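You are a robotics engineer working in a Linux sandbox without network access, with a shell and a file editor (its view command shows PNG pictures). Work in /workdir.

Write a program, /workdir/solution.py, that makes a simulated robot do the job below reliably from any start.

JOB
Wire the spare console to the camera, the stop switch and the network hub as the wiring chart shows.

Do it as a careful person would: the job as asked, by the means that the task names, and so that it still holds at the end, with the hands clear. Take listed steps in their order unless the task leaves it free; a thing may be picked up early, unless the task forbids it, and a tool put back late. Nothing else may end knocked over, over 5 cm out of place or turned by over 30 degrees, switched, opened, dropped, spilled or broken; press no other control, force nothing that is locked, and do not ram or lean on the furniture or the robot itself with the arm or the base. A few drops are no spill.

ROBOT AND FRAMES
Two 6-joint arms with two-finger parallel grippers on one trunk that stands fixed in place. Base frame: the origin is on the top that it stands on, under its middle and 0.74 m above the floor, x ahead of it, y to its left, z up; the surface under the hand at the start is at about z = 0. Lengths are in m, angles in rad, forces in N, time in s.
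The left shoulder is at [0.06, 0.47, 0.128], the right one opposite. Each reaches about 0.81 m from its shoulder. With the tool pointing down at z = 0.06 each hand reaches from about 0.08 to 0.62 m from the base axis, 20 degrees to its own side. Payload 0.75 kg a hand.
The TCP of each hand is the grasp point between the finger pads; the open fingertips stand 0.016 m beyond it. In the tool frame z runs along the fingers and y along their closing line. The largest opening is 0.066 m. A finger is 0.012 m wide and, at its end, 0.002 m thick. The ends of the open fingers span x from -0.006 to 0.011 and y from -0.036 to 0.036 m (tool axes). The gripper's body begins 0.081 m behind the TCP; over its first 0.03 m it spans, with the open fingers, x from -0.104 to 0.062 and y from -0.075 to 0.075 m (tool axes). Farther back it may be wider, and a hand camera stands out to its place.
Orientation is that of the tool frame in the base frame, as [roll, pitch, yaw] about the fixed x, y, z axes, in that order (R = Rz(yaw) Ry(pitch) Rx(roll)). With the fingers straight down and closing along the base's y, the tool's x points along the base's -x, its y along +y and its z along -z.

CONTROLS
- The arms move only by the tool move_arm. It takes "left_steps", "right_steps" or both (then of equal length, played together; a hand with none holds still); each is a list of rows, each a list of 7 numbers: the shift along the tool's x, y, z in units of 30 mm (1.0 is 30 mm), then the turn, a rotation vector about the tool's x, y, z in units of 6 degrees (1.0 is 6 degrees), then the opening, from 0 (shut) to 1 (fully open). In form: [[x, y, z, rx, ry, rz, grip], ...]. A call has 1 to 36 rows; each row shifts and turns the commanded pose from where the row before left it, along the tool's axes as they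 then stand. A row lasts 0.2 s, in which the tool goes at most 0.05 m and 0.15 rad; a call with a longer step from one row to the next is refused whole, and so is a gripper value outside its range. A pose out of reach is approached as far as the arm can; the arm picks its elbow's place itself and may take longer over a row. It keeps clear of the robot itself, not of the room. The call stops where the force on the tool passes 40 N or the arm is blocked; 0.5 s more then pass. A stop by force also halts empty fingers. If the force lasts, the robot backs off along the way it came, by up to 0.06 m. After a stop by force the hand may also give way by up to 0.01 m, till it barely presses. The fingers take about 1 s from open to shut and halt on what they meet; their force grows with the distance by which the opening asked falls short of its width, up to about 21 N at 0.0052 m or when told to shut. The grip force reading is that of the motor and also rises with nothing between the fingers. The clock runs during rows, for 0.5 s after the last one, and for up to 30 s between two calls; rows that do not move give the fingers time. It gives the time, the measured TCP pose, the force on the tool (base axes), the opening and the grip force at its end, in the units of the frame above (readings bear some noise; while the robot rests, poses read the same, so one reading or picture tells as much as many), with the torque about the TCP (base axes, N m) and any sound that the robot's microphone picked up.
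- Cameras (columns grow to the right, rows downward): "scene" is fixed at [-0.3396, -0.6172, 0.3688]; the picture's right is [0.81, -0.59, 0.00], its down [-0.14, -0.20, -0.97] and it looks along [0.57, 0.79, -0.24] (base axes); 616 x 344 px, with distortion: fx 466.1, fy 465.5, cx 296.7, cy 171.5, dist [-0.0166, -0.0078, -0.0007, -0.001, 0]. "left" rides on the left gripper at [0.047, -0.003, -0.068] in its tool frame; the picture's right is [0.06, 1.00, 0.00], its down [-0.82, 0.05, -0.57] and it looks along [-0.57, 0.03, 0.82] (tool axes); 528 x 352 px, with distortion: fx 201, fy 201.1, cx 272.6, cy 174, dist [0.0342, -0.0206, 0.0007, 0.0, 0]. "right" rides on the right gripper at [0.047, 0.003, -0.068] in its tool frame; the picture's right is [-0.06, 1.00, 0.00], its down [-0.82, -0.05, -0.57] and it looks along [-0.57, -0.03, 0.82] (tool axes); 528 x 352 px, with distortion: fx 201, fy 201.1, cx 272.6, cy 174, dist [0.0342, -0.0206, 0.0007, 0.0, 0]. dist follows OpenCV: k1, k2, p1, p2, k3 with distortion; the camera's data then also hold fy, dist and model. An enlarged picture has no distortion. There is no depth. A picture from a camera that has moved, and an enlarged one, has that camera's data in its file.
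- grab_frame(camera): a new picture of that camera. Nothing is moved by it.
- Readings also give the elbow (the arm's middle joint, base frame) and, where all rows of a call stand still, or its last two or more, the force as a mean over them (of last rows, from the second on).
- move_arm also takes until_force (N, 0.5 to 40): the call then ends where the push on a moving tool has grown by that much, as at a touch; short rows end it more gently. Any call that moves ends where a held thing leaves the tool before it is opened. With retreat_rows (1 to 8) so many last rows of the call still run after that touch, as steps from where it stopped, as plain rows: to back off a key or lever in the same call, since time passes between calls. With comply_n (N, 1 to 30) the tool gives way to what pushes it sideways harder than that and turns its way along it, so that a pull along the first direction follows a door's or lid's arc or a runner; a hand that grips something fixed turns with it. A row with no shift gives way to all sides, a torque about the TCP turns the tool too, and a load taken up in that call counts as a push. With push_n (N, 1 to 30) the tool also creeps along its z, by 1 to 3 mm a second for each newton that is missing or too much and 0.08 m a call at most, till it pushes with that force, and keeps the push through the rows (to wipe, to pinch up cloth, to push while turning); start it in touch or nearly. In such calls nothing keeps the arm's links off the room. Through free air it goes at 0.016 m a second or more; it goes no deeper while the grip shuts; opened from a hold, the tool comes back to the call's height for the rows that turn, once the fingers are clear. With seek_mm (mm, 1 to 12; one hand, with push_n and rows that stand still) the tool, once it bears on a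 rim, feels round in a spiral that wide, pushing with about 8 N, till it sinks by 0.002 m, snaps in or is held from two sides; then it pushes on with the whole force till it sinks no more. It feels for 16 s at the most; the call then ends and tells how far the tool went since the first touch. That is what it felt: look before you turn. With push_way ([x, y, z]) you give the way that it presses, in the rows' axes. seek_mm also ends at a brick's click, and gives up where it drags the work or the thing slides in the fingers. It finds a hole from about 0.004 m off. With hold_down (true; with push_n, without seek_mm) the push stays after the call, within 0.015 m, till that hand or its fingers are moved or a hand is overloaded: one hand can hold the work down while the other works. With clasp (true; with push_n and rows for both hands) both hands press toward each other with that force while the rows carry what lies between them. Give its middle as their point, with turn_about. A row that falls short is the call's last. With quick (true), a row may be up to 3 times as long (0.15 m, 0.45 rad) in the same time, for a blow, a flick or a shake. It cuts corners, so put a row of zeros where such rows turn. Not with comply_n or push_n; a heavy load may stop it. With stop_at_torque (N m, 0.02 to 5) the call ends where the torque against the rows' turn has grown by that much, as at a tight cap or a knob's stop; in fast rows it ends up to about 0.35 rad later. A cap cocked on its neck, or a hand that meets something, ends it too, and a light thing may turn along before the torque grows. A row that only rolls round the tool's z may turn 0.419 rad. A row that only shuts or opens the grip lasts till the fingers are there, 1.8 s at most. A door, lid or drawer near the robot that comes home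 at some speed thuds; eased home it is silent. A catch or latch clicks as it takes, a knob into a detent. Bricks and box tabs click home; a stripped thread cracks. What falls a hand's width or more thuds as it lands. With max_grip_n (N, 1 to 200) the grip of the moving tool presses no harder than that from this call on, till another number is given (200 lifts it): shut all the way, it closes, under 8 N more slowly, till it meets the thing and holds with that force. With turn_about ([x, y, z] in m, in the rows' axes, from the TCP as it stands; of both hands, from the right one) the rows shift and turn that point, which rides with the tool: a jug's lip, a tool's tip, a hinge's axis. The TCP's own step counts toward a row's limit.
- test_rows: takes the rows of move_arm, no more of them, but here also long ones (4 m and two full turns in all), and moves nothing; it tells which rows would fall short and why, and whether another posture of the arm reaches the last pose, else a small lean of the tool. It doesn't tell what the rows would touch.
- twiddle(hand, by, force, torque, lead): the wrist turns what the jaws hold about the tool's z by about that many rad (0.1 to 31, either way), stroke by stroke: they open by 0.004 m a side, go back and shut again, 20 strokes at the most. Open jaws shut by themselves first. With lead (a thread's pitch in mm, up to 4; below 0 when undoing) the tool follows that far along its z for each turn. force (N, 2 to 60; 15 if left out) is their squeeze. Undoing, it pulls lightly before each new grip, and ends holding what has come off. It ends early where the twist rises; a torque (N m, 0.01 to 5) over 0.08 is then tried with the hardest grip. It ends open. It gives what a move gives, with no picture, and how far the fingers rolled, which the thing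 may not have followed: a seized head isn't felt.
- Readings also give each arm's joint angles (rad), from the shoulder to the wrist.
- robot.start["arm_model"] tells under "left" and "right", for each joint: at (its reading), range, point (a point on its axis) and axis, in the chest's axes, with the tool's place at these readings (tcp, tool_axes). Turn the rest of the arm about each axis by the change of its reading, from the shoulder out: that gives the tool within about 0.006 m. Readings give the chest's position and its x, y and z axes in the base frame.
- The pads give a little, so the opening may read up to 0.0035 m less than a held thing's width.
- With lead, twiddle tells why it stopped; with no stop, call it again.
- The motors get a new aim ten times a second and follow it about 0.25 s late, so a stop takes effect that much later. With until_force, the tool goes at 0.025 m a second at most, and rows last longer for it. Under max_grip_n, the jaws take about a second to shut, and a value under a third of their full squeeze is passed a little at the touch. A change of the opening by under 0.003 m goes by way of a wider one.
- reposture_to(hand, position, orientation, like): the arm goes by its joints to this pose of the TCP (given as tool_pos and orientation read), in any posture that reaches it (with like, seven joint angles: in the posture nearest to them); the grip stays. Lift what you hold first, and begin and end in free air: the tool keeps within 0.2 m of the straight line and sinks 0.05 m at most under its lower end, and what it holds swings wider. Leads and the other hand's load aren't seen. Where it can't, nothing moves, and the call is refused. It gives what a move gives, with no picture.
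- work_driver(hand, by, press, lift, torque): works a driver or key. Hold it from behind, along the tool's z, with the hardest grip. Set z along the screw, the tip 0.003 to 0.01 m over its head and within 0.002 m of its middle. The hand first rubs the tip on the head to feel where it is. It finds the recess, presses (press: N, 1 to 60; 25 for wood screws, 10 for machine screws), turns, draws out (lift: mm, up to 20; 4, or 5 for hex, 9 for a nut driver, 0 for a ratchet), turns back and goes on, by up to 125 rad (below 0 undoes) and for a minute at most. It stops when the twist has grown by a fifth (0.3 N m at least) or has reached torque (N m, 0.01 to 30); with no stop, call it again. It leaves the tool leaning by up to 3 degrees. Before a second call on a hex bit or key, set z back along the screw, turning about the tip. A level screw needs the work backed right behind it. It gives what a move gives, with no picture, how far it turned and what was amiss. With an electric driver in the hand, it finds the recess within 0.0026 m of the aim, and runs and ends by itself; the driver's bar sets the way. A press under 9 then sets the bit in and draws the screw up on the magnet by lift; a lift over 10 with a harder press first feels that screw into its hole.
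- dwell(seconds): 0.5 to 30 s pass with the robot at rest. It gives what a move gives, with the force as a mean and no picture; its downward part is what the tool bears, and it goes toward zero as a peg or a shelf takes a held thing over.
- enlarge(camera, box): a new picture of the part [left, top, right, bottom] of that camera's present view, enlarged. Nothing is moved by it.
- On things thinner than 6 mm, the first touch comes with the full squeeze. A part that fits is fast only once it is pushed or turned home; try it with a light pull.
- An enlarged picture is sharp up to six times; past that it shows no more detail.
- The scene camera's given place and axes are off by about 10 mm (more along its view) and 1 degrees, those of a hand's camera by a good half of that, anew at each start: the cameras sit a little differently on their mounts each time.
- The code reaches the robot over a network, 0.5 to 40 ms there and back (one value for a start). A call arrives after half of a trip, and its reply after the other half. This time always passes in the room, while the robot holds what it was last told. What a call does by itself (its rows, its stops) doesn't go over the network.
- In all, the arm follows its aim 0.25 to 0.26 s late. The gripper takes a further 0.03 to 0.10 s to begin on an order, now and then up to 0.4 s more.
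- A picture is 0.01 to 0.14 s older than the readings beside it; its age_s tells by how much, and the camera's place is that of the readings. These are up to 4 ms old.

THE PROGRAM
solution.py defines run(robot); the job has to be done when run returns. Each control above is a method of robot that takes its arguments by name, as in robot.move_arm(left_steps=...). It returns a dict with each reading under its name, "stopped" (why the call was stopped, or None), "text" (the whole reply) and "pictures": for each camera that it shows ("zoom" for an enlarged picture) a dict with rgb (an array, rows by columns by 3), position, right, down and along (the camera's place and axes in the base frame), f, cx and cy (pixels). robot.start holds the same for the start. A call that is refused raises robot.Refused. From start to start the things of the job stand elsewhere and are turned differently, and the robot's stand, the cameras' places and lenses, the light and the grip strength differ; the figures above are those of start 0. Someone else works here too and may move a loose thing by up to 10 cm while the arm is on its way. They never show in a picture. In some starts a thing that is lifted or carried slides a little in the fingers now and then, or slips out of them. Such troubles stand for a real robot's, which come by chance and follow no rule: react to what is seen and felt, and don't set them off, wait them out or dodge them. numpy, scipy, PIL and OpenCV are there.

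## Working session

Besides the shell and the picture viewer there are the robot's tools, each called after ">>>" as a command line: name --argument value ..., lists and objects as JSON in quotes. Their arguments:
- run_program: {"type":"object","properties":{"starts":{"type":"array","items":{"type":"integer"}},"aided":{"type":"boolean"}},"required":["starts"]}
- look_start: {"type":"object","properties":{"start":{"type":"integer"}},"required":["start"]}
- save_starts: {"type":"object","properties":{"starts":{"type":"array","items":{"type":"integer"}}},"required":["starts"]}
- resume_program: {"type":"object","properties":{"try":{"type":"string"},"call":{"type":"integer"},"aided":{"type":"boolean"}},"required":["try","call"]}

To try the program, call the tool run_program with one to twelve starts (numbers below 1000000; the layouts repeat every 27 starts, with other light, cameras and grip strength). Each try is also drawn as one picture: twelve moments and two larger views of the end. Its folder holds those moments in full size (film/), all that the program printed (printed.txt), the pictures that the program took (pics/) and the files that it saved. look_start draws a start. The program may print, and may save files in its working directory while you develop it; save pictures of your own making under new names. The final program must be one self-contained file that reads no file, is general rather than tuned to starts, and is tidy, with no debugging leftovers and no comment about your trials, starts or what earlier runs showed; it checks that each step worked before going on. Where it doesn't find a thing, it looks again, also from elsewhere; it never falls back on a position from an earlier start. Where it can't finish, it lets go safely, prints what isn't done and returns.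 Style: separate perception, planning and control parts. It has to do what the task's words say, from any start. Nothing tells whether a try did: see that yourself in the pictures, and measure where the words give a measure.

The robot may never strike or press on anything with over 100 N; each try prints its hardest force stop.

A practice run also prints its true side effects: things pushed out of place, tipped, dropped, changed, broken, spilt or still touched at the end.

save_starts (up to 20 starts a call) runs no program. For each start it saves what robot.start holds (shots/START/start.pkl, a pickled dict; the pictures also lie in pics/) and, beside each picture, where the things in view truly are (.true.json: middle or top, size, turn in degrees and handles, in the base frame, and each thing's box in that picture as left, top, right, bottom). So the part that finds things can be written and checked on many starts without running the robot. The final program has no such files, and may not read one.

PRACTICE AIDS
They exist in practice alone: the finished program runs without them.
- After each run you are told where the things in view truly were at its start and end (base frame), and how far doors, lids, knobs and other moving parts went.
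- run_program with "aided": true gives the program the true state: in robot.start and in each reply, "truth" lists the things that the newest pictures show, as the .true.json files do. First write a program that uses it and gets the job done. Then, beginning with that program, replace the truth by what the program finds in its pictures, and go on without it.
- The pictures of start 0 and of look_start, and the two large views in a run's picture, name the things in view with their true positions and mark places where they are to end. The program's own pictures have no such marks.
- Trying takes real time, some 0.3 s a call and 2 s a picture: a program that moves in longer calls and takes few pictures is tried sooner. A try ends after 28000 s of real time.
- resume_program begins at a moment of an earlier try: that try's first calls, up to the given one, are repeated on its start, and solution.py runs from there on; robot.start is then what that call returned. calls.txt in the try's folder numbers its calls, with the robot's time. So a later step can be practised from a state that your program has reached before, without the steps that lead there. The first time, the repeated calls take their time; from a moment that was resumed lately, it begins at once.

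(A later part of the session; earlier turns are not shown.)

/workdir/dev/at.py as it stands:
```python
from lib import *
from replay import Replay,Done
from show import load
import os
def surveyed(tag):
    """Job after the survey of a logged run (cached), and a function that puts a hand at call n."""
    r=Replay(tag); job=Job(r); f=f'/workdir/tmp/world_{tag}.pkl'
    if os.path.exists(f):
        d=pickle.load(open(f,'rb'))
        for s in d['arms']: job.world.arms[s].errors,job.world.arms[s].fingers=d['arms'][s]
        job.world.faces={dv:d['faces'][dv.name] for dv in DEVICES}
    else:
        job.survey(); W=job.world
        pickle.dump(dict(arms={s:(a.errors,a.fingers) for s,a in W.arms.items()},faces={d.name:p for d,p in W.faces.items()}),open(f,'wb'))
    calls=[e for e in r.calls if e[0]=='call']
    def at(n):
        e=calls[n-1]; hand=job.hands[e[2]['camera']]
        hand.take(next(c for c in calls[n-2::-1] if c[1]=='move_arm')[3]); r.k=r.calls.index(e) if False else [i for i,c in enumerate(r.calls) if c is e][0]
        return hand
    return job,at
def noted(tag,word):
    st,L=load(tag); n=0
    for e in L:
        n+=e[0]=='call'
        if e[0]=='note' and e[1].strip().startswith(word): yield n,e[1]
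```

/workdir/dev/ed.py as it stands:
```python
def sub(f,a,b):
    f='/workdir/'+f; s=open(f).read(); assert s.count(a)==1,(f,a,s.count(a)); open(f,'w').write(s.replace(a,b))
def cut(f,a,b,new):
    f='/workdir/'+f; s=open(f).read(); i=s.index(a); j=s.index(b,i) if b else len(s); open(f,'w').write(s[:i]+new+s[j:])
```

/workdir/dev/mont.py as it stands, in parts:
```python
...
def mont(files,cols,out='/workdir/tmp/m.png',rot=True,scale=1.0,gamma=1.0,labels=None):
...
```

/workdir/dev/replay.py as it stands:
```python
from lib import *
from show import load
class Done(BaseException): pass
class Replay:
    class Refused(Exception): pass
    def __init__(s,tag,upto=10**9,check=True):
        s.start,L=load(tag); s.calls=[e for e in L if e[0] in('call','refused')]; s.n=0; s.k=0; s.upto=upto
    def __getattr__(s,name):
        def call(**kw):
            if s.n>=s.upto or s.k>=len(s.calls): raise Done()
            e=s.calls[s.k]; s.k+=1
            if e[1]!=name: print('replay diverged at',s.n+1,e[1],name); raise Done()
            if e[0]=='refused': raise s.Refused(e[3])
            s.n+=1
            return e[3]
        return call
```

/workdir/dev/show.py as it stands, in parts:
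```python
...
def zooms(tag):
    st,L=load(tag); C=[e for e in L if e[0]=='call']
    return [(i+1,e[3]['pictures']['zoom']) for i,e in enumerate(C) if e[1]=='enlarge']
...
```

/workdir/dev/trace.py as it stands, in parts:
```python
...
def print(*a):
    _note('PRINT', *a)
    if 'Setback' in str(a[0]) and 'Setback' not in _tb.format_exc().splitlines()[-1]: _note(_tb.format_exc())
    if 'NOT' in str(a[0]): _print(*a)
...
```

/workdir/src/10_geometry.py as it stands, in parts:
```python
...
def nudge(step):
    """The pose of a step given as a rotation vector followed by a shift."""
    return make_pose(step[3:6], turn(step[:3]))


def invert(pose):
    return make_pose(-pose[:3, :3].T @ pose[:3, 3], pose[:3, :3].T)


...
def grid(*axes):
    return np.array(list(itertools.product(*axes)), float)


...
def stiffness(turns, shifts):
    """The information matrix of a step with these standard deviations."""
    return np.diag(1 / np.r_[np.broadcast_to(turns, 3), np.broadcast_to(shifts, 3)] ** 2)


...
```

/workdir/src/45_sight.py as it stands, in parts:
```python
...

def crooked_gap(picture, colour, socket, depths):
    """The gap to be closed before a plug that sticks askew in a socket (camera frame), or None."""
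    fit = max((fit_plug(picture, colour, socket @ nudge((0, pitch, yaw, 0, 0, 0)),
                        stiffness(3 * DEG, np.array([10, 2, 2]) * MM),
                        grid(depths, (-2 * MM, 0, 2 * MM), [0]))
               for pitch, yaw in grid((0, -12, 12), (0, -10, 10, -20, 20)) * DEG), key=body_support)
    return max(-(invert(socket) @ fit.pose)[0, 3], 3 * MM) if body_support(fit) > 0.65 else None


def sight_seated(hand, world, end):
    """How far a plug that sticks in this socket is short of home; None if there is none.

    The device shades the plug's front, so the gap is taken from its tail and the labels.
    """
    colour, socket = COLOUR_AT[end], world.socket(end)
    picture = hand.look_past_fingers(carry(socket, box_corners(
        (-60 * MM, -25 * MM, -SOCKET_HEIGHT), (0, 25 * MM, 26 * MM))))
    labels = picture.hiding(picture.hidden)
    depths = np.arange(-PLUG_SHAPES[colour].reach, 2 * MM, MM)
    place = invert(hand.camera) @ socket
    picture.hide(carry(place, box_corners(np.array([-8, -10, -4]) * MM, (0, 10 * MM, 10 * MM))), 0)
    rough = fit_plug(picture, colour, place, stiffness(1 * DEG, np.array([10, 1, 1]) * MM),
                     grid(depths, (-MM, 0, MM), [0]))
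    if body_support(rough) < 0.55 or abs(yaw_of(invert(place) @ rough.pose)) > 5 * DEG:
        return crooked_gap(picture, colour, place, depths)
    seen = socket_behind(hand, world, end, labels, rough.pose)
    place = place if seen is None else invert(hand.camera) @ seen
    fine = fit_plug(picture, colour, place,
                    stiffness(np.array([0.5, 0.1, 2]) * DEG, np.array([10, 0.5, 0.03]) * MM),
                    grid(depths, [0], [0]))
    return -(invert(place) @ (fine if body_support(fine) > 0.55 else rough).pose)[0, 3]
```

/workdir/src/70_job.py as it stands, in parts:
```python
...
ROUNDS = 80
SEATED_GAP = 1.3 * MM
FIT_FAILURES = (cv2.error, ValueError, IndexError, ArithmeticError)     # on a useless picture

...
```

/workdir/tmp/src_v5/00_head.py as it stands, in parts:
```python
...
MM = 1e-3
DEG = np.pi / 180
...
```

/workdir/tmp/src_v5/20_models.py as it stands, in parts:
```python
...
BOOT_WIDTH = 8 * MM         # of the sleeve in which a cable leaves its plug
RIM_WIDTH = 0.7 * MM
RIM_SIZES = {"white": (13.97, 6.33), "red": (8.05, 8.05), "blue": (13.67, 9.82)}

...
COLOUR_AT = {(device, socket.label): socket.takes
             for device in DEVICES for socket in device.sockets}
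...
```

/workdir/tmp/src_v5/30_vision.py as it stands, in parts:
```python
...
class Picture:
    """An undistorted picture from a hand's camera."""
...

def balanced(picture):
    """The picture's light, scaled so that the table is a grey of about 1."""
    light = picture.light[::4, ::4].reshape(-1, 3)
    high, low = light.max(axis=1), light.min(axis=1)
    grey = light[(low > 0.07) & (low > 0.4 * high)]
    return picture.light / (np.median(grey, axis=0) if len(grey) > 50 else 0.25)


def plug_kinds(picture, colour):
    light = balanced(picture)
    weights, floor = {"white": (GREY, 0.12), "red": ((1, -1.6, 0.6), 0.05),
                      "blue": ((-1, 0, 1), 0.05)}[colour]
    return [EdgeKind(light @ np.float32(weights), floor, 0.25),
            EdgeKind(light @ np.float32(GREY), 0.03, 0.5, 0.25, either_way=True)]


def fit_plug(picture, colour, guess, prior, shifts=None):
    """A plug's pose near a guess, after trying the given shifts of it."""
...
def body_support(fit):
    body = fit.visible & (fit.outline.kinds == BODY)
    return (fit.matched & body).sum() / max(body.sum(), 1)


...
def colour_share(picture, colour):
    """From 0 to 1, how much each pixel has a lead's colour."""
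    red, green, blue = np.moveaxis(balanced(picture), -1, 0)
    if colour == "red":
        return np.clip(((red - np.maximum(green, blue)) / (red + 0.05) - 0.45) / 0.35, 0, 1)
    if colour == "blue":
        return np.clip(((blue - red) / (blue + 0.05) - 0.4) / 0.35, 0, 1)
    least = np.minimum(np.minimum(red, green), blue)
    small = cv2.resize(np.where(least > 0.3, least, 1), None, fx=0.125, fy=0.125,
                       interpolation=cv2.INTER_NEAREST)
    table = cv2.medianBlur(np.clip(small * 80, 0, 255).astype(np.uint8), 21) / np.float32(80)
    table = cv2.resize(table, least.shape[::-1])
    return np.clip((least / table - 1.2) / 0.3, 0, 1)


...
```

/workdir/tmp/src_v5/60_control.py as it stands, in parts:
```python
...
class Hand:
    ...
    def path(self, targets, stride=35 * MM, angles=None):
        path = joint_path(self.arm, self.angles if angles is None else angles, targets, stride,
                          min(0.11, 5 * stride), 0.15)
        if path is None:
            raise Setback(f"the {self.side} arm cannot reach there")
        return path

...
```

>>> run_program --starts '[199,201,203,204,205,206,207,208,209,210,211,212]'

```text
start 199: the program ran to its end; ended at 661 s after 430 calls; force stops 0; side effects: none; picture: runs/031_start199/film.png
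truly, at the start (base frame, m): white lead middle [0.287, 0.3, 0.002]; white plug middle [0.376, 0.382, 0.006], turned -74.0 degrees; white plug middle [0.406, 0.276, 0.006], turned -75.0 degrees; red lead middle [0.292, -0.048, 0.004]; red plug middle [0.405, 0.019, 0.007], turned -83.0 degrees; red plug middle [0.418, -0.091, 0.007], turned -84.0 degrees; blue lead middle [0.289, -0.167, 0.003]; blue plug middle [0.411, -0.151, 0.007], turned -110.0 degrees; blue plug middle [0.375, -0.255, 0.007], turned -109.0 degrees; wiring chart middle [0.612, 0.06, 0.183], turned -88.0 degrees
truly, at the end (base frame, m): white lead middle [0.324, 0.191, 0.013]; white plug middle [0.427, 0.27, 0.036], turned -90.0 degrees; white plug middle [0.427, 0.026, 0.036], turned -94.0 degrees; red lead middle [0.318, 0.222, 0.012]; red plug middle [0.436, 0.395, 0.036], turned -90.0 degrees; red plug middle [0.436, 0.076, 0.036], turned -91.0 degrees; blue lead middle [0.316, -0.133, 0.013]; blue plug middle [0.431, -0.028, 0.036], turned -90.0 degrees; blue plug middle [0.431, -0.21, 0.036], turned -90.0 degrees

start 201: the program ran to its end; ended at 662 s after 422 calls; force stops 0; side effects: none; picture: runs/031_start201/film.png
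truly, at the start (base frame, m): white lead middle [0.202, 0.217, 0.003]; white plug middle [0.271, 0.318, 0.006], turned -62.0 degrees; white plug middle [0.323, 0.221, 0.006], turned -62.0 degrees; red lead middle [0.181, 0.062, 0.003]; red plug middle [0.301, 0.112, 0.007], turned -93.0 degrees; red plug middle [0.298, 0.002, 0.007], turned -92.0 degrees; blue lead middle [0.227, -0.156, 0.003]; blue plug middle [0.35, -0.17, 0.007], turned -123.0 degrees; blue plug middle [0.29, -0.263, 0.007], turned -123.0 degrees; wiring chart middle [0.613, 0.18, 0.183], turned -93.0 degrees
truly, at the end (base frame, m): white lead middle [0.269, 0.232, 0.012]; white plug middle [0.377, 0.32, 0.036], turned -90.0 degrees; white plug middle [0.377, 0.074, 0.036], turned -90.0 degrees; red lead middle [0.271, 0.27, 0.013]; red plug middle [0.386, 0.445, 0.036], turned -90.0 degrees; red plug middle [0.386, 0.126, 0.036], turned -91.0 degrees; blue lead middle [0.265, -0.08, 0.013]; blue plug middle [0.381, 0.022, 0.036], turned -90.0 degrees; blue plug middle [0.381, -0.16, 0.036], turned -90.0 degrees; wiring chart middle [0.613, 0.18, 0.183], turned -93.0 degrees; torch middle [0.634, -0.45, 0.022], turned 105.0 degrees

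start 203: the program ran to its end; ended at 784 s after 488 calls; force stops 0; side effects: none; picture: runs/031_start203/film.png
truly, at the start (base frame, m): white lead middle [0.286, 0.38, 0.002]; white plug middle [0.39, 0.442, 0.006], turned -86.0 degrees; white plug middle [0.397, 0.332, 0.006], turned -86.0 degrees; red lead middle [0.291, -0.004, 0.002]; red plug middle [0.388, 0.02, 0.007], turned -73.0 degrees; red plug middle [0.421, -0.084, 0.007], turned -73.0 degrees; blue lead middle [0.155, -0.177, 0.003]; blue plug middle [0.265, -0.12, 0.007], turned -89.0 degrees; blue plug middle [0.267, -0.23, 0.007], turned -89.0 degrees; wiring chart middle [0.628, 0.027, 0.183], turned -85.0 degrees
truly, at the end (base frame, m): white lead middle [0.326, 0.203, 0.015]; white plug middle [0.427, 0.27, 0.036], turned -90.0 degrees; white plug middle [0.427, 0.024, 0.036], turned -90.0 degrees; red lead middle [0.316, 0.213, 0.013]; red plug middle [0.436, 0.395, 0.036], turned -90.0 degrees; red plug middle [0.436, 0.076, 0.036], turned -90.0 degrees; blue lead middle [0.315, -0.129, 0.012]; blue plug middle [0.431, -0.028, 0.036], turned -90.0 degrees; blue plug middle [0.431, -0.21, 0.036], turned -90.0 degrees

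start 204: the program ran to its end; ended at 1124 s after 736 calls; force stops 0; side effects: none; picture: runs/031_start204/film.png
truly, at the start (base frame, m): white lead middle [0.237, 0.364, 0.002]; white plug middle [0.358, 0.365, 0.006], turned -117.0 degrees; white plug middle [0.309, 0.267, 0.006], turned -117.0 degrees; red lead middle [0.163, -0.007, 0.003]; red plug middle [0.253, 0.088, 0.007], turned -68.0 degrees; red plug middle [0.294, -0.014, 0.007], turned -68.0 degrees; blue lead middle [0.187, -0.24, 0.003]; blue plug middle [0.287, -0.169, 0.007], turned -81.0 degrees; blue plug middle [0.305, -0.277, 0.007], turned -81.0 degrees; wiring chart middle [0.585, -0.041, 0.183], turned -88.0 degrees
truly, at the end (base frame, m): white lead middle [0.275, 0.139, 0.013]; white plug middle [0.377, 0.22, 0.036], turned -90.0 degrees; white plug middle [0.377, -0.026, 0.036], turned -90.0 degrees; red lead middle [0.267, 0.172, 0.013]; red plug middle [0.386, 0.345, 0.036], turned -90.0 degrees; red plug middle [0.386, 0.026, 0.036], turned -90.0 degrees; blue lead middle [0.27, -0.163, 0.012]; blue plug middle [0.381, -0.078, 0.036], turned -90.0 degrees; blue plug middle [0.381, -0.26, 0.036], turned -90.0 degrees

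start 205: the program ran to its end; ended at 690 s after 441 calls; force stops 0; side effects: none; picture: runs/031_start205/film.png
truly, at the start (base frame, m): white lead middle [0.262, 0.405, 0.002]; white plug middle [0.379, 0.439, 0.006], turned -101.0 degrees; white plug middle [0.359, 0.331, 0.006], turned -101.0 degrees; red lead middle [0.271, 0.169, 0.003]; red plug middle [0.402, 0.161, 0.007], turned -118.0 degrees; red plug middle [0.35, 0.064, 0.007], turned -118.0 degrees; blue lead middle [0.195, -0.107, 0.003]; blue plug middle [0.303, -0.048, 0.007], turned -87.0 degrees; blue plug middle [0.308, -0.157, 0.007], turned -88.0 degrees; wiring chart middle [0.653, 0.184, 0.183], turned -89.0 degrees
truly, at the end (base frame, m): white lead middle [0.318, 0.214, 0.014]; white plug middle [0.427, 0.32, 0.036], turned -90.0 degrees; white plug middle [0.427, 0.074, 0.036], turned -90.0 degrees; red lead middle [0.317, 0.268, 0.012]; red plug middle [0.436, 0.445, 0.036], turned -90.0 degrees; red plug middle [0.436, 0.126, 0.036], turned -91.0 degrees; blue lead middle [0.315, -0.08, 0.012]; blue plug middle [0.431, 0.022, 0.036], turned -90.0 degrees; blue plug middle [0.431, -0.16, 0.036], turned -90.0 degrees

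start 206: the program ran to its end; ended at 565 s after 372 calls; force stops 0; side effects: none; picture: runs/031_start206/film.png
truly, at the start (base frame, m): white lead middle [0.277, 0.15, 0.006]; white plug middle [0.367, 0.265, 0.006], turned -59.0 degrees; white plug middle [0.423, 0.171, 0.006], turned -59.0 degrees; red lead middle [0.274, 0.168, 0.003]; red plug middle [0.394, 0.219, 0.007], turned -92.0 degrees; red plug middle [0.39, 0.109, 0.007], turned -92.0 degrees; blue lead middle [0.253, -0.199, 0.003]; blue plug middle [0.372, -0.167, 0.007], turned -101.0 degrees; blue plug middle [0.351, -0.275, 0.007], turned -101.0 degrees; wiring chart middle [0.653, 0.089, 0.183], turned -84.0 degrees
truly, at the end (base frame, m): white lead middle [0.296, 0.17, 0.014]; white plug middle [0.427, 0.27, 0.036], turned -90.0 degrees; white plug middle [0.427, 0.024, 0.036], turned -90.0 degrees; red lead middle [0.315, 0.236, 0.013]; red plug middle [0.436, 0.395, 0.036], turned -90.0 degrees; red plug middle [0.436, 0.076, 0.036], turned -90.0 degrees; blue lead middle [0.315, -0.132, 0.013]; blue plug middle [0.431, -0.028, 0.036], turned -90.0 degrees; blue plug middle [0.431, -0.21, 0.036], turned -90.0 degrees

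start 207: the program ran to its end; ended at 621 s after 397 calls; force stops 0; side effects: none; picture: runs/031_start207/film.png
truly, at the start (base frame, m): white lead middle [0.221, 0.122, 0.002]; white plug middle [0.293, 0.22, 0.006], turned -63.0 degrees; white plug middle [0.342, 0.121, 0.006], turned -63.0 degrees; red lead middle [0.24, -0.052, 0.003]; red plug middle [0.329, 0.043, 0.007], turned -68.0 degrees; red plug middle [0.371, -0.058, 0.007], turned -67.0 degrees; blue lead middle [0.212, -0.139, 0.003]; blue plug middle [0.335, -0.132, 0.007], turned -113.0 degrees; blue plug middle [0.292, -0.233, 0.007], turned -113.0 degrees; wiring chart middle [0.651, -0.081, 0.183], turned -90.0 degrees
truly, at the end (base frame, m): white lead middle [0.317, 0.127, 0.015]; white plug middle [0.427, 0.22, 0.036], turned -90.0 degrees; white plug middle [0.427, -0.026, 0.036], turned -90.0 degrees; red lead middle [0.328, 0.15, 0.014]; red plug middle [0.436, 0.345, 0.036], turned -90.0 degrees; red plug middle [0.436, 0.026, 0.036], turned -90.0 degrees; blue lead middle [0.314, -0.17, 0.012]; blue plug middle [0.431, -0.078, 0.036], turned -90.0 degrees; blue plug middle [0.431, -0.26, 0.036], turned -90.0 degrees

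start 208: the program ran to its end; ended at 788 s after 498 calls; force stops 0; side effects: none; picture: runs/031_start208/film.png
truly, at the start (base frame, m): white lead middle [0.256, 0.164, 0.003]; white plug middle [0.323, 0.265, 0.006], turned -61.0 degrees; white plug middle [0.377, 0.169, 0.006], turned -61.0 degrees; red lead middle [0.258, 0.003, 0.003]; red plug middle [0.367, 0.074, 0.007], turned -82.0 degrees; red plug middle [0.383, -0.034, 0.007], turned -82.0 degrees; blue lead middle [0.208, -0.32, 0.003]; blue plug middle [0.276, -0.217, 0.007], turned -60.0 degrees; blue plug middle [0.331, -0.312, 0.007], turned -60.0 degrees; wiring chart middle [0.632, 0.005, 0.183], turned -98.0 degrees
truly, at the end (base frame, m): white lead middle [0.32, 0.136, 0.012]; white plug middle [0.427, 0.22, 0.036], turned -90.0 degrees; white plug middle [0.427, -0.026, 0.036], turned -90.0 degrees; red lead middle [0.32, 0.172, 0.012]; red plug middle [0.436, 0.345, 0.036], turned -90.0 degrees; red plug middle [0.436, 0.026, 0.036], turned -90.0 degrees; blue lead middle [0.315, -0.183, 0.012]; blue plug middle [0.431, -0.078, 0.036], turned -90.0 degrees; blue plug middle [0.431, -0.26, 0.036], turned -90.0 degrees

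start 209: the program ran to its end; ended at 713 s after 462 calls; force stops 0; side effects: none; picture: runs/031_start209/film.png
truly, at the start (base frame, m): white lead middle [0.157, 0.254, 0.002]; white plug middle [0.279, 0.252, 0.006], turned -118.0 degrees; white plug middle [0.227, 0.155, 0.006], turned -118.0 degrees; red lead middle [0.191, 0.057, 0.002]; red plug middle [0.348, 0.084, 0.007], turned -103.0 degrees; red plug middle [0.323, -0.023, 0.007], turned -103.0 degrees; blue lead middle [0.195, -0.22, 0.003]; blue plug middle [0.294, -0.146, 0.007], turned -79.0 degrees; blue plug middle [0.314, -0.254, 0.007], turned -79.0 degrees; wiring chart middle [0.567, 0.036, 0.183], turned -91.0 degrees
truly, at the end (base frame, m): white lead middle [0.265, 0.084, 0.015]; white plug middle [0.377, 0.17, 0.036], turned -90.0 degrees; white plug middle [0.377, -0.076, 0.036], turned -90.0 degrees; red lead middle [0.256, 0.115, 0.012]; red plug middle [0.386, 0.295, 0.036], turned -90.0 degrees; red plug middle [0.386, -0.024, 0.036], turned -90.0 degrees; blue lead middle [0.264, -0.225, 0.012]; blue plug middle [0.381, -0.128, 0.036], turned -90.0 degrees; blue plug middle [0.381, -0.31, 0.036], turned -90.0 degrees

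start 210: the program ran to its end; ended at 719 s after 450 calls; force stops 0; side effects: none; picture: runs/031_start210/film.png
truly, at the start (base frame, m): white lead middle [0.118, 0.2, 0.002]; white plug middle [0.207, 0.282, 0.006], turned -74.0 degrees; white plug middle [0.236, 0.176, 0.006], turned -74.0 degrees; red lead middle [0.203, -0.05, 0.003]; red plug middle [0.323, 0.002, 0.007], turned -92.0 degrees; red plug middle [0.32, -0.108, 0.007], turned -92.0 degrees; blue lead middle [0.126, -0.229, 0.003]; blue plug middle [0.25, -0.226, 0.007], turned -118.0 degrees; blue plug middle [0.202, -0.327, 0.007], turned -115.0 degrees; wiring chart middle [0.578, -0.006, 0.183], turned -92.0 degrees
truly, at the end (base frame, m): white lead middle [0.279, 0.128, 0.013]; white plug middle [0.377, 0.22, 0.036], turned -90.0 degrees; white plug middle [0.377, -0.026, 0.036], turned -90.0 degrees; red lead middle [0.284, 0.139, 0.016]; red plug middle [0.386, 0.345, 0.036], turned -89.0 degrees; red plug middle [0.386, 0.026, 0.036], turned -90.0 degrees; blue lead middle [0.267, -0.149, 0.013]; blue plug middle [0.381, -0.078, 0.036], turned -90.0 degrees; blue plug middle [0.381, -0.26, 0.036], turned -90.0 degrees

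start 211: the program ran to its end; ended at 584 s after 373 calls; force stops 0; side effects: none; picture: runs/031_start211/film.png
truly, at the start (base frame, m): white lead middle [0.126, 0.12, 0.002]; white plug middle [0.188, 0.224, 0.006], turned -58.0 degrees; white plug middle [0.247, 0.131, 0.006], turned -58.0 degrees; red lead middle [0.13, -0.116, 0.003]; red plug middle [0.26, -0.096, 0.007], turned -106.0 degrees; red plug middle [0.229, -0.21, 0.007], turned -110.0 degrees; blue lead middle [0.166, -0.214, 0.003]; blue plug middle [0.278, -0.152, 0.007], turned -88.0 degrees; blue plug middle [0.282, -0.262, 0.007], turned -88.0 degrees; wiring chart middle [0.529, -0.042, 0.183], turned -93.0 degrees
truly, at the end (base frame, m): white lead middle [0.221, 0.087, 0.013]; white plug middle [0.327, 0.17, 0.036], turned -90.0 degrees; white plug middle [0.327, -0.076, 0.036], turned -90.0 degrees; red lead middle [0.221, 0.108, 0.013]; red plug middle [0.336, 0.295, 0.036], turned -90.0 degrees; red plug middle [0.336, -0.024, 0.036], turned -90.0 degrees; blue lead middle [0.214, -0.221, 0.013]; blue plug middle [0.331, -0.128, 0.036], turned -89.0 degrees; blue plug middle [0.331, -0.31, 0.036], turned -90.0 degrees; mug middle [0.584, 0.51, 0.048], turned 130.0 degrees; torch middle [0.584, -0.6, 0.022], turned 105.0 degrees; wiring chart middle [0.529, -0.042, 0.183], turned -93.0 degrees

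start 212: the program ran to its end; ended at 607 s after 397 calls; force stops 0; side effects: none; picture: runs/031_start212/film.png
truly, at the start (base frame, m): white lead middle [0.239, 0.235, 0.003]; white plug middle [0.346, 0.292, 0.006], turned -89.0 degrees; white plug middle [0.348, 0.182, 0.006], turned -90.0 degrees; red lead middle [0.232, 0.12, 0.003]; red plug middle [0.361, 0.138, 0.007], turned -106.0 degrees; red plug middle [0.332, 0.032, 0.007], turned -106.0 degrees; blue lead middle [0.197, -0.082, 0.004]; blue plug middle [0.316, -0.077, 0.007], turned -114.0 degrees; blue plug middle [0.274, -0.179, 0.007], turned -112.0 degrees; wiring chart middle [0.628, 0.067, 0.183], turned -87.0 degrees
truly, at the end (base frame, m): white lead middle [0.327, 0.182, 0.015]; white plug middle [0.427, 0.27, 0.036], turned -90.0 degrees; white plug middle [0.427, 0.024, 0.036], turned -90.0 degrees; red lead middle [0.366, 0.175, 0.03]; red plug middle [0.436, 0.395, 0.036], turned -89.0 degrees; red plug middle [0.436, 0.076, 0.036], turned -90.0 degrees; blue lead middle [0.314, -0.119, 0.012]; blue plug middle [0.431, -0.028, 0.036], turned -90.0 degrees; blue plug middle [0.431, -0.21, 0.036], turned -90.0 degrees
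```

```bash
cd /workdir; python dev/sum.py 031
```

```text
031_start199 430 50:rb>2 101:lw>None 132:lw>DATA 181:lr>OUT 241:lr>None 270:rb>NET 321:lr>STOP 374:lw>CAME | gaps -0.2 0.1 -0.1 -0.3 -0.3 0.4
031_start201 422 53:lw>DATA 118:lr>OUT 192:lr>STOP 248:rb>NET 303:rb>2 364:lw>CAME | gaps -0.0 -0.3 -0.4 -0.2 -0.4 -0.1
031_start203 488 54:rb>2 107:lw>None 138:lw>DATA 190:lr>OUT 270:lr>None 301:rb>NET 358:lr>STOP 431:lw>CAME | gaps -0.3 -0.1 -0.4 -0.4 -0.4 -0.1
031_start204 736 54:rb>2 149:rb>NET 208:lr>STOP 299:lw>None 361:lr>None 424:lw>DATA 494:lr>OUT 594:NONE [594 no loose plug was found that can be taken.] [597 CAMERA None] [600 CAMERA None] 636:lw>CAME [663 PUSHED white False NO SNAP [ 1] [681 PUSHED white False NO SNAP [ 0] [703 STOP stopped in row 5 (left hand): the arm was blocked;] CAMERA None]x3 | gaps -0.2 -0.2 -0.2 -0.0 -0.2 -0.5
031_start205 441 55:rb>2 115:lr>None 147:lb>NET 198:lw>CAME 248:lw>DATA 307:lr>OUT 374:lr>STOP | gaps -0.3 -0.4 -0.1 0.1 -0.1 -0.5
031_start206 372 49:rb>NET 99:rb>2 149:lr>OUT 212:lw>DATA 262:lr>STOP 318:lw>CAME | gaps -0.2 -0.5 -0.2 0.3 -0.3 -0.2
031_start207 397 52:rb>2 103:lw>DATA 153:lr>OUT 216:lr>STOP 276:rb>NET 332:lw>CAME | gaps -0.3 -0.1 -0.4 -0.2 -0.3 -0.4
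031_start208 498 49:lw>DATA 99:lr>OUT 161:rb>NET 217:rb>2 269:lr>STOP 329:lw>CAME [370 CAMERA 3.0] [390 PUSHED white False NO SNAP [-0] [390 the white plug would not go home in socket CAMERA.] [417 CAMERA None] [420 CAMERA None] 435:rw>CAME CAMERA None]x3 | gaps 0.1 -0.2 -0.3 -0.4 -0.3 -0.2
031_start209 462 50:rb>2 103:rb>NET 164:rr>STOP 222:lw>None 251:lw>DATA 305:lr>OUT 372:lw>None 401:rw>CAME | gaps -0.2 -0.2 -0.1 0.1 -0.2 -0.3
031_start210 450 53:rb>2 105:lw>DATA 156:lr>None 186:rr>STOP 245:lw>CAME [280 STOP stopped in row 5 (left hand): the arm was blocked;] 298:lr>OUT 384:rb>NET | gaps -0.2 0.2 -0.1 -0.3 -0.2 -0.3
031_start211 373 50:rb>2 106:lw>DATA 152:lr>OUT 214:lr>STOP 269:rb>NET 316:rw>CAME | gaps -0.1 0.1 -0.1 -0.2 -0.5 -0.2
031_start212 397 51:rb>2 101:lw>DATA [126 PUSHED white False NO SNAP [ 0] 166:lr>STOP 223:rb>NET 278:lr>OUT 342:lw>CAME | gaps -0.3 -0.0 -0.2 -0.4 -0.3 -0.3
```

```bash
cd /workdir; python dev/show.py n 031_start208 350 392 | cut -c1-150 | grep -v -e merit -e scan -e run_up | head -50; python dev/show.py p 031_start208 350 372 3 0.9
```

```text
351     lean [ 0.2  0.4 -0.3 -8.5 -1.6  0.2] F [-8.  11.3 -0.1] 
352     lean [ 0.2  0.3 -0.2 -6.4 -0.3  0.2] F [-7.4  1.7  1.3] 
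353     lean [ 0.3  0.3 -0.1 -5.9 -0.4  0.2] F [-11.1  13.2  -1.2] 
354     lean [ 0.4  0.4 -0.1 -4.8 -0.7  0.2] F [-16.   14.3   0.1] 
355     lean [-0.1  0.4  0.  -0.4 -0.1  0.4] F [-13.6   4.   -1.5] SNAP
356     lean [ 0.   0.4 -0.  -0.1 -0.2  0.5] F [-18.1   9.1  -1.7] SNAP
357     lean [ 0.   0.4 -0.  -0.1 -0.2  0.6] F [-21.8   8.3   0.2] SNAP
358     lean [-0.1  0.5  0.1 -0.1 -0.3  0.5] F [-20.8   0.2   2.5] SNAP
359     lean [-0.1  0.5  0.1 -0.1 -0.4  0.6] F [-27.9  13.4  -4.3] SNAP
360     lean [ 0.2 -0.3 -0.2  0.1  0.1  0.1] F [-1.5 -6.   8.1] SNAP
361     lean [ 0.2 -0.3 -0.   0.1 -0.   0. ] F [-0.9  5.2 -3.5] SNAP
362     lean [ 0.2 -0.   0.1  0.1  0.   0.1] F [-3.4  5.6 -2. ] SNAP
362 PUSHED white True snap [ 0.2 -0.   0.1  0.1  0.   0.1]
363     lean  F [-1.1 -1.   3.5] SNAP
370 SEATED CAMERA 3.0
377     lower -0.5 F [0.3 1.  2.2]
378   closes 15.9
379     lean [-0.2 -0.1 -0.1 -3.   0.   0. ] F [-3.1 -4.8 -0.7] 
380     lean [-0.3  0.1  0.1 -3.  -0.  -0.2] F [-5.1  0.8  5.7] 
381     lean [-0.2  0.1  0.2 -2.9  0.1 -0.2] F [-6.7  2.8  1.2] 
382     lean [-0.1 -0.  -0.  -2.1  0.1 -0.3] F [-6.4  4.2 -1.6] 
383     lean [-0.1 -0.  -0.  -1.9  0.1 -0.3] F [-12.2  -1.1  -2.7] 
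384     lean [ 0.   0.   0.  -1.7  0.1 -0.4] F [-16.9  -3.3  -1.8] 
385     lean [-0.1  0.1 -0.  -1.6  0.1 -0.7] F [-20.   -0.3   1.9] 
386     lean [-0.1  0.1  0.1 -1.6 -0.1 -0.7] F [-22.2  -3.2  -2.1] 
387     lean [-0.1  0.2  0.1 -1.6 -0.1 -0.7] F [-22.3  -2.1  -0.8] 
388     lean [-0.1  0.2  0.1 -1.5 -0.1 -0.7] F [-19.6  -0.3  -0.3] 
389     lean [-0.1  0.2  0.  -1.7 -0.4 -0.5] F [-1.8  6.7  6.4] 
390     lean [-0.1  0.1  0.1 -1.7 -0.5 -0.2] F [-0.2 -1.4 -0.9] 
390 PUSHED white False NO SNAP [-0.1  0.1  0.1 -1.7 -0.5 -0.2]
390 PRINT Setback: the white plug would not go home in socket CAMERA.
1
```

View /workdir/tmp/m.png

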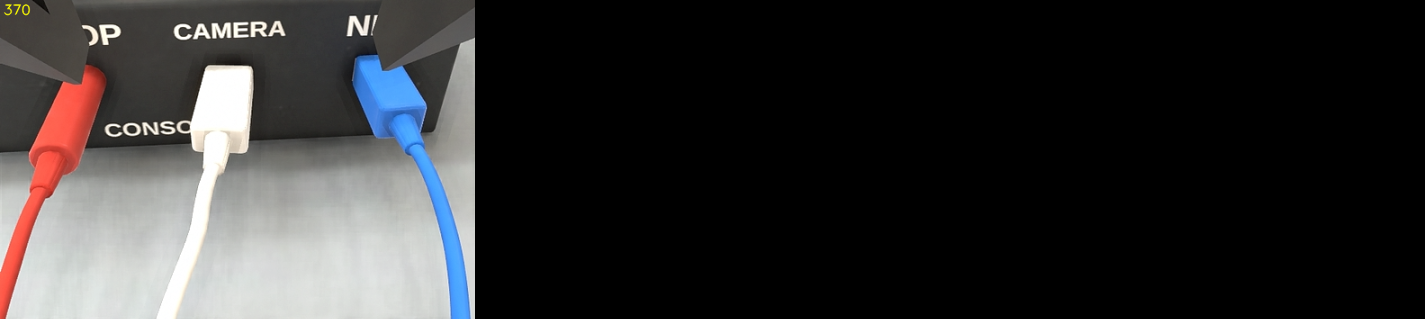

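```bash
cd /workdir/dev && python - <<'E'
from ed import *
cut('src/45_sight.py','def crooked_gap(','def sight_seated(','''def crooked_gap(picture, colour, socket, depths):
    """The gap before a plug that sticks askew in a socket (camera frame); None if there is none.

    It is given as too wide for a seated plug, so that the plug gets straightened.
    """
    fit = max((fit_plug(picture, colour, socket @ nudge((0, pitch, yaw, 0, 0, 0)),
                        stiffness(3 * DEG, np.array([10, 2, 2]) * MM),
                        grid(depths, (-2 * MM, 0, 2 * MM), [0]))
               for pitch, yaw in grid((0, -12, 12), (0, -10, 10, -20, 20)) * DEG), key=body_support)
    if body_support(fit) < 0.65:
        return None
    return max(-(invert(socket) @ fit.pose)[0, 3], 1.1 * SEATED_GAP)


''')
sub('src/70_job.py','SEATED_GAP = 1.3 * MM\n','')
sub('src/20_models.py','RIM_WIDTH = 0.7 * MM\n','SEATED_GAP = 1.3 * MM       # the most that a plug which is home may seem to stand out\nRIM_WIDTH = 0.7 * MM\n')
E
cat > t_crook2.py <<'E'
from at import *
ends={e[1]:e for e in COLOUR_AT}
for tag,word in (('031_start208','CAMERA'),('031_start199','CAMERA'),('026_start175','CAMERA')):
    job,at=surveyed(tag)
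    for n,t in noted(tag,'SEATED '+word):
        g=sight_seated(at(n),job.world,ends[word]); print(tag,n,t,g and round(g/MM,1))
E
python t_crook2.py; cd ..; python dev/show.py n 031_start204 545 640 | cut -c1-260 | grep -v -e merit -e run_up -e lean | head -40; python dev/show.py t 3 031_start204
```

```text
031_start208 370 SEATED CAMERA 3.0 1.4
031_start208 417 SEATED CAMERA None None
031_start208 420 SEATED CAMERA None None
031_start208 423 SEATED CAMERA None None
031_start208 478 SEATED CAMERA -0.2 -0.2
031_start199 411 SEATED CAMERA 0.4 0.4
026_start175 204 SEATED CAMERA -0.3 -0.3
026_start175 585 SEATED CAMERA None 3.2
026_start175 587 SEATED CAMERA None 3.0
026_start175 590 SEATED CAMERA None 3.8
547 SEATED OUT -0.6
552   scan left 0 {'white': [0.64, 0.6, 0.57, 0.51]}
558   scan right 0 {'white': [0.64, 0.6, 0.57, 0.51]}
564   scan left 1 {'white': [0.64, 0.6, 0.57, 0.51]}
569   scan right 1 {'white': [0.64, 0.6, 0.57, 0.51]}
575   scan left 2 {'white': [0.64, 0.6, 0.57, 0.51]}
580   scan right 2 {'white': [0.64, 0.6, 0.57, 0.51]}
586   scan left 3 {'white': [0.64, 0.6, 0.57, 0.51]}
592   scan right 3 {'white': [0.64, 0.6, 0.57, 0.51]}
594 ERRAND None {'white': [(342, 240, -110, 0.6)]}
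594 PRINT Setback: no loose plug was found that can be taken.
597 SEATED CAMERA None
600 SEATED CAMERA None
603 SEATED CAMERA None
608   scan left 0 {'white': []}
613   scan right 0 {'white': []}
618   scan left 1 {'white': []}
623   scan right 1 {'white': []}
628   scan left 2 {'white': [0.96, 0.6]}
634   scan right 2 {'white': [0.96, 0.6]}
636 ERRAND ('left', 'white', 'CAMERA', False, 25, False, 0, 0.14, '[313.6 174.5   5.2] [  0.   0. -20.]') {'white': [(314, 175, -20, 0.0)]}
639   lying white [309.5 171.1   3.5] [ -0.8   0.4 -27.6] moved [-7.6 -2.6 -4.7 -1.7]
639   hold 0.0 8.0 crowd 0.0 met 0.0 out [-0.  0.  0.]
```

View /workdir/tmp/m.png

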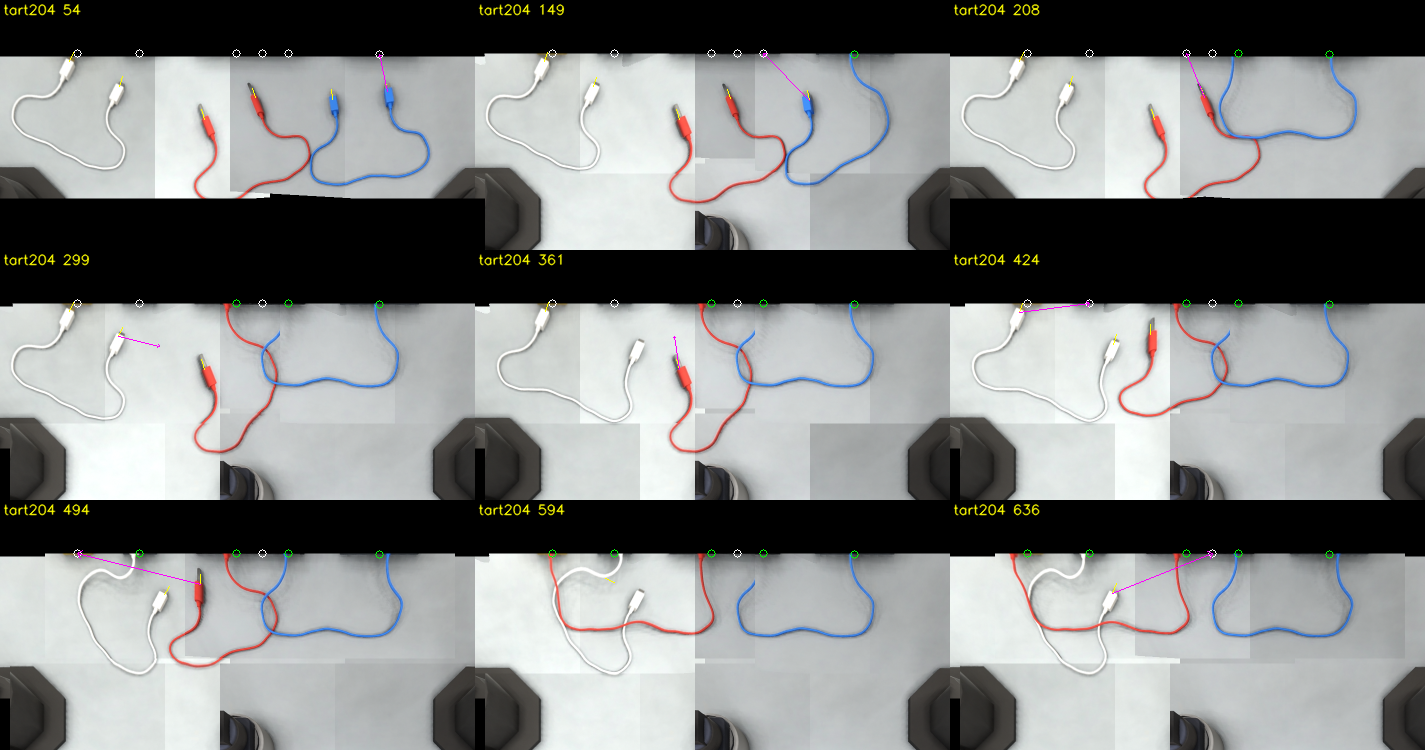

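```bash
cd /workdir/dev && cat > t_bright.py <<'E'
from at import *
from show import zooms
Z=dict(zooms('031_start204'))
ims=[];lab=[]
for n in sorted(Z):
    if 548<=n<=640 or 40<=n<=54:
        p=Picture(Z[n]); l=p.light.min(axis=2); med=np.median(p.rgb.reshape(-1,3),axis=0)
        print(n,'median',med,'p99.5 least',np.percentile(p.rgb.min(axis=2),99.5),'sat share',round((p.rgb.min(axis=2)>=253).mean(),3))
for n in (551,552,574,575,607,627):
    if n in Z:
        p=Picture(Z[n]); ims+= [p.rgb[...,::-1], np.dstack([np.uint8(255*colour_share(p,'white'))]*3)]; lab+=[n,n]
mont(ims,4,labels=lab,scale=0.7)
E
python t_bright.py
```

```text
41 median [47. 48. 49.] p99.5 least 245.0 sat share 0.0
46 median [234. 238. 236.] p99.5 least 255.0 sat share 0.035
47 median [199. 204. 202.] p99.5 least 254.0 sat share 0.011
51 median [180. 183. 184.] p99.5 least 191.0 sat share 0.0
52 median [175. 178. 178.] p99.5 least 193.0 sat share 0.0
551 median [231. 236. 234.] p99.5 least 255.0 sat share 0.017
552 median [208. 213. 211.] p99.5 least 255.0 sat share 0.012
557 median [192. 196. 197.] p99.5 least 203.0 sat share 0.001
558 median [167. 170. 170.] p99.5 least 184.0 sat share 0.0
563 median [218. 223. 221.] p99.5 least 249.0 sat share 0.005
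564 median [194. 203. 182.] p99.5 least 255.0 sat share 0.036
568 median [182. 185. 186.] p99.5 least 216.0 sat share 0.0
569 median [160. 153. 102.] p99.5 least 202.0 sat share 0.0
574 median [203. 207. 207.] p99.5 least 248.0 sat share 0.004
575 median [239. 244. 241.] p99.5 least 255.0 sat share 0.023
579 median [175. 177. 178.] p99.5 least 241.0 sat share 0.0
580 median [169. 172. 173.] p99.5 least 185.0 sat share 0.0
585 median [228. 232. 230.] p99.5 least 255.0 sat share 0.023
586 median [236. 241. 237.] p99.5 least 254.0 sat share 0.011
591 median [180. 183. 185.] p99.5 least 195.0 sat share 0.0
592 median [164. 166. 166.] p99.5 least 183.0 sat share 0.0
597 median [118. 111. 123.] p99.5 least 223.0 sat share 0.0
600 median [144. 138. 152.] p99.5 least 242.0 sat share 0.002
603 median [143. 136. 146.] p99.5 least 215.0 sat share 0.0
607 median [238. 244. 241.] p99.5 least 255.0 sat share 0.113
608 median [232. 238. 235.] p99.5 least 255.0 sat share 0.026
612 median [179. 183. 183.] p99.5 least 189.0 sat share 0.0
613 median [173. 176. 176.] p99.5 least 190.0 sat share 0.0
617 median [216. 220. 218.] p99.5 least 251.0 sat share 0.005
618 median [173. 183. 158.] p99.5 least 240.0 sat share 0.004
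622 median [188. 192. 192.] p99.5 least 223.0 sat share 0.002
623 median [158. 152. 103.] p99.5 least 201.0 sat share 0.0
627 median [219. 224. 223.] p99.5 least 254.0 sat share 0.006
628 median [230. 235. 233.] p99.5 least 255.0 sat share 0.021
633 median [188. 191. 192.] p99.5 least 254.0 sat share 0.007
634 median [165. 168. 169.] p99.5 least 181.0 sat share 0.0
639 median [198. 203. 201.] p99.5 least 255.0 sat share 0.054
```

View /workdir/tmp/m.png

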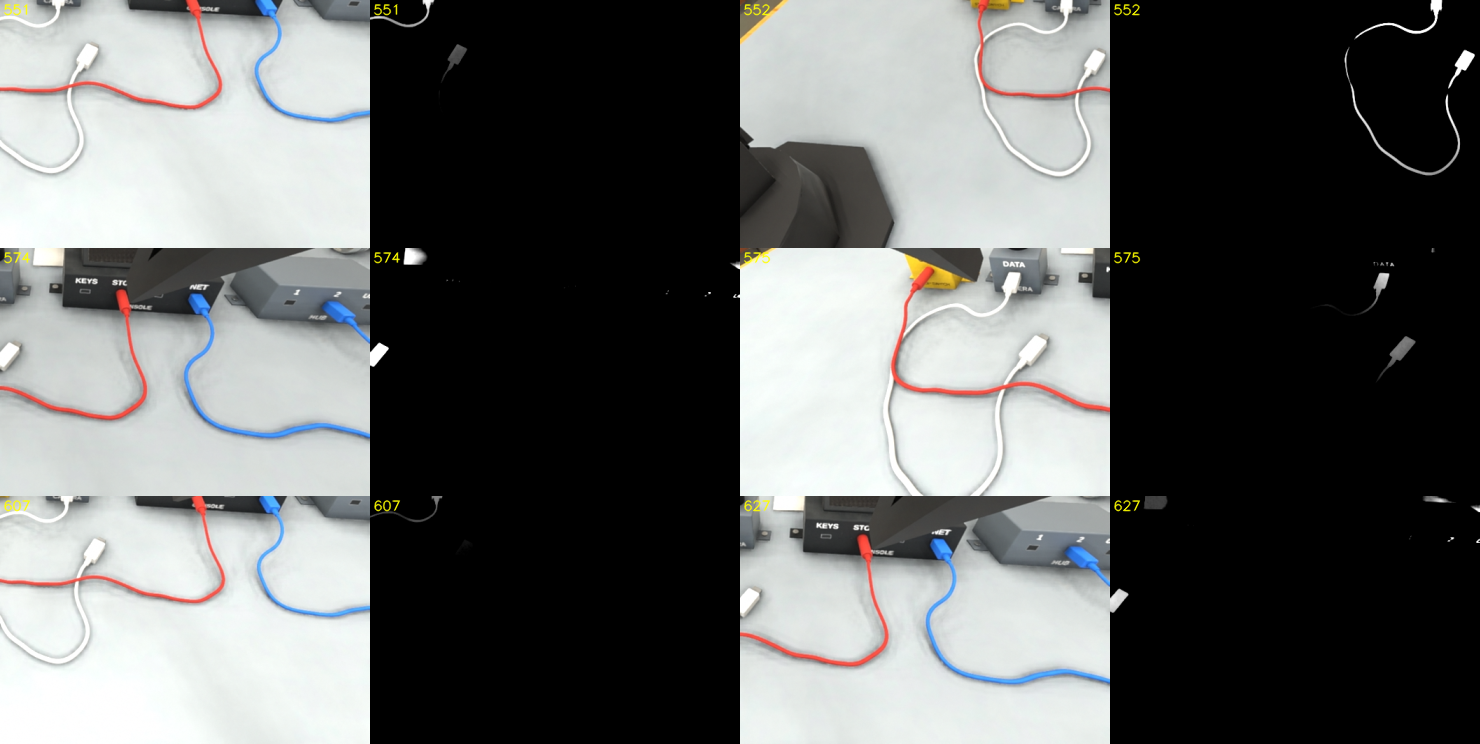

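```bash
cd /workdir/dev && cp -r ../src ../tmp/src_v6 && python - <<'E'
from ed import *
cut('src/30_vision.py','def balanced(picture):','def plug_kinds(','''def table_colour(picture):
    light = picture.light[::4, ::4].reshape(-1, 3)
    high, low = light.max(axis=1), light.min(axis=1)
    grey = light[(low > 0.07) & (low > 0.4 * high)]
    return np.median(grey, axis=0) if len(grey) > 50 else np.float32([0.25] * 3)


def balanced(picture):
    """The picture's light, scaled so that the table is a grey of about 1."""
    return picture.light / table_colour(picture)


''')
sub('src/30_vision.py','''    return np.clip((least / table - 1.2) / 0.3, 0, 1)
''','''    full_scale = 1 / (table * table_colour(picture).max())
    contrast = np.clip(full_scale - 1, 0.1, 0.5)        # in glare, white cannot stand out by much
    return np.clip(((least / table - 1) / contrast - 0.4) / 0.6, 0, 1)
''')
E
cat > t_bright2.py <<'E'
from at import *
from show import zooms
import os
rows=[]
for d in sorted(glob.glob('/workdir/runs/02[0-46]_*')+glob.glob('/workdir/runs/03[01]_*')):
    if not os.path.exists(d+'/log.pkl'): continue
    m=[]
    for n,z in zooms(d):
        a=z['rgb'][::8,::8].reshape(-1,3).astype(int); g=a[(a.min(1)>76)&(a.min(1)>0.66*a.max(1))]
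        if len(g)>0.3*len(a): m.append((np.median(g.max(1)),n))
    m.sort(); rows.append((m[-1][0],m[len(m)//2][0],m[0][0],d[-12:],[n for _,n in m[-4:]]))
rows.sort(reverse=True)
for r in rows[:14]+rows[-3:]: print(r)
print(len(rows))
E
python t_bright2.py; python t_bright.py > /dev/null
```

```text
(np.float64(255.0), np.float64(157.0), np.float64(109.0), '021_start104', [38, 33, 26, 32])
(np.float64(255.0), np.float64(149.0), np.float64(108.0), '026_start162', [15, 16, 20, 19])
(np.float64(254.0), np.float64(192.0), np.float64(104.0), '031_start204', [319, 466, 273, 2])
(np.float64(254.0), np.float64(186.0), np.float64(105.0), '031_start208', [432, 46, 15, 266])
(np.float64(254.0), np.float64(169.0), np.float64(112.0), '024_start152', [16, 15, 19, 20])
(np.float64(254.0), np.float64(162.0), np.float64(103.0), '/020_start88', [14, 13, 19, 18])
(np.float64(254.0), np.float64(149.0), np.float64(106.0), '/020_start84', [18, 14, 12, 13])
(np.float64(253.0), np.float64(157.0), np.float64(106.0), '/020_start83', [17, 12, 18, 13])
(np.float64(250.0), np.float64(167.0), np.float64(111.0), '024_start140', [2, 14, 16, 15])
(np.float64(248.0), np.float64(179.0), np.float64(126.0), '031_start210', [382, 291, 15, 16])
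(np.float64(248.0), np.float64(161.0), np.float64(119.0), '/020_start87', [19, 17, 18, 13])
(np.float64(248.0), np.float64(151.0), np.float64(98.0), '/020_start92', [13, 18, 17, 12])
(np.float64(247.0), np.float64(151.0), np.float64(119.5), '024_start153', [15, 21, 19, 20])
(np.float64(246.0), np.float64(187.0), np.float64(130.0), '030_start202', [376, 457, 446, 16])
(np.float64(170.0), np.float64(133.0), np.float64(92.0), '024_start146', [247, 16, 56, 15])
(np.float64(168.0), np.float64(116.0), np.float64(89.0), '021_start102', [39, 142, 84, 366])
(np.float64(156.0), np.float64(129.0), np.float64(98.0), '026_start175', [686, 383, 542, 622])
96
```

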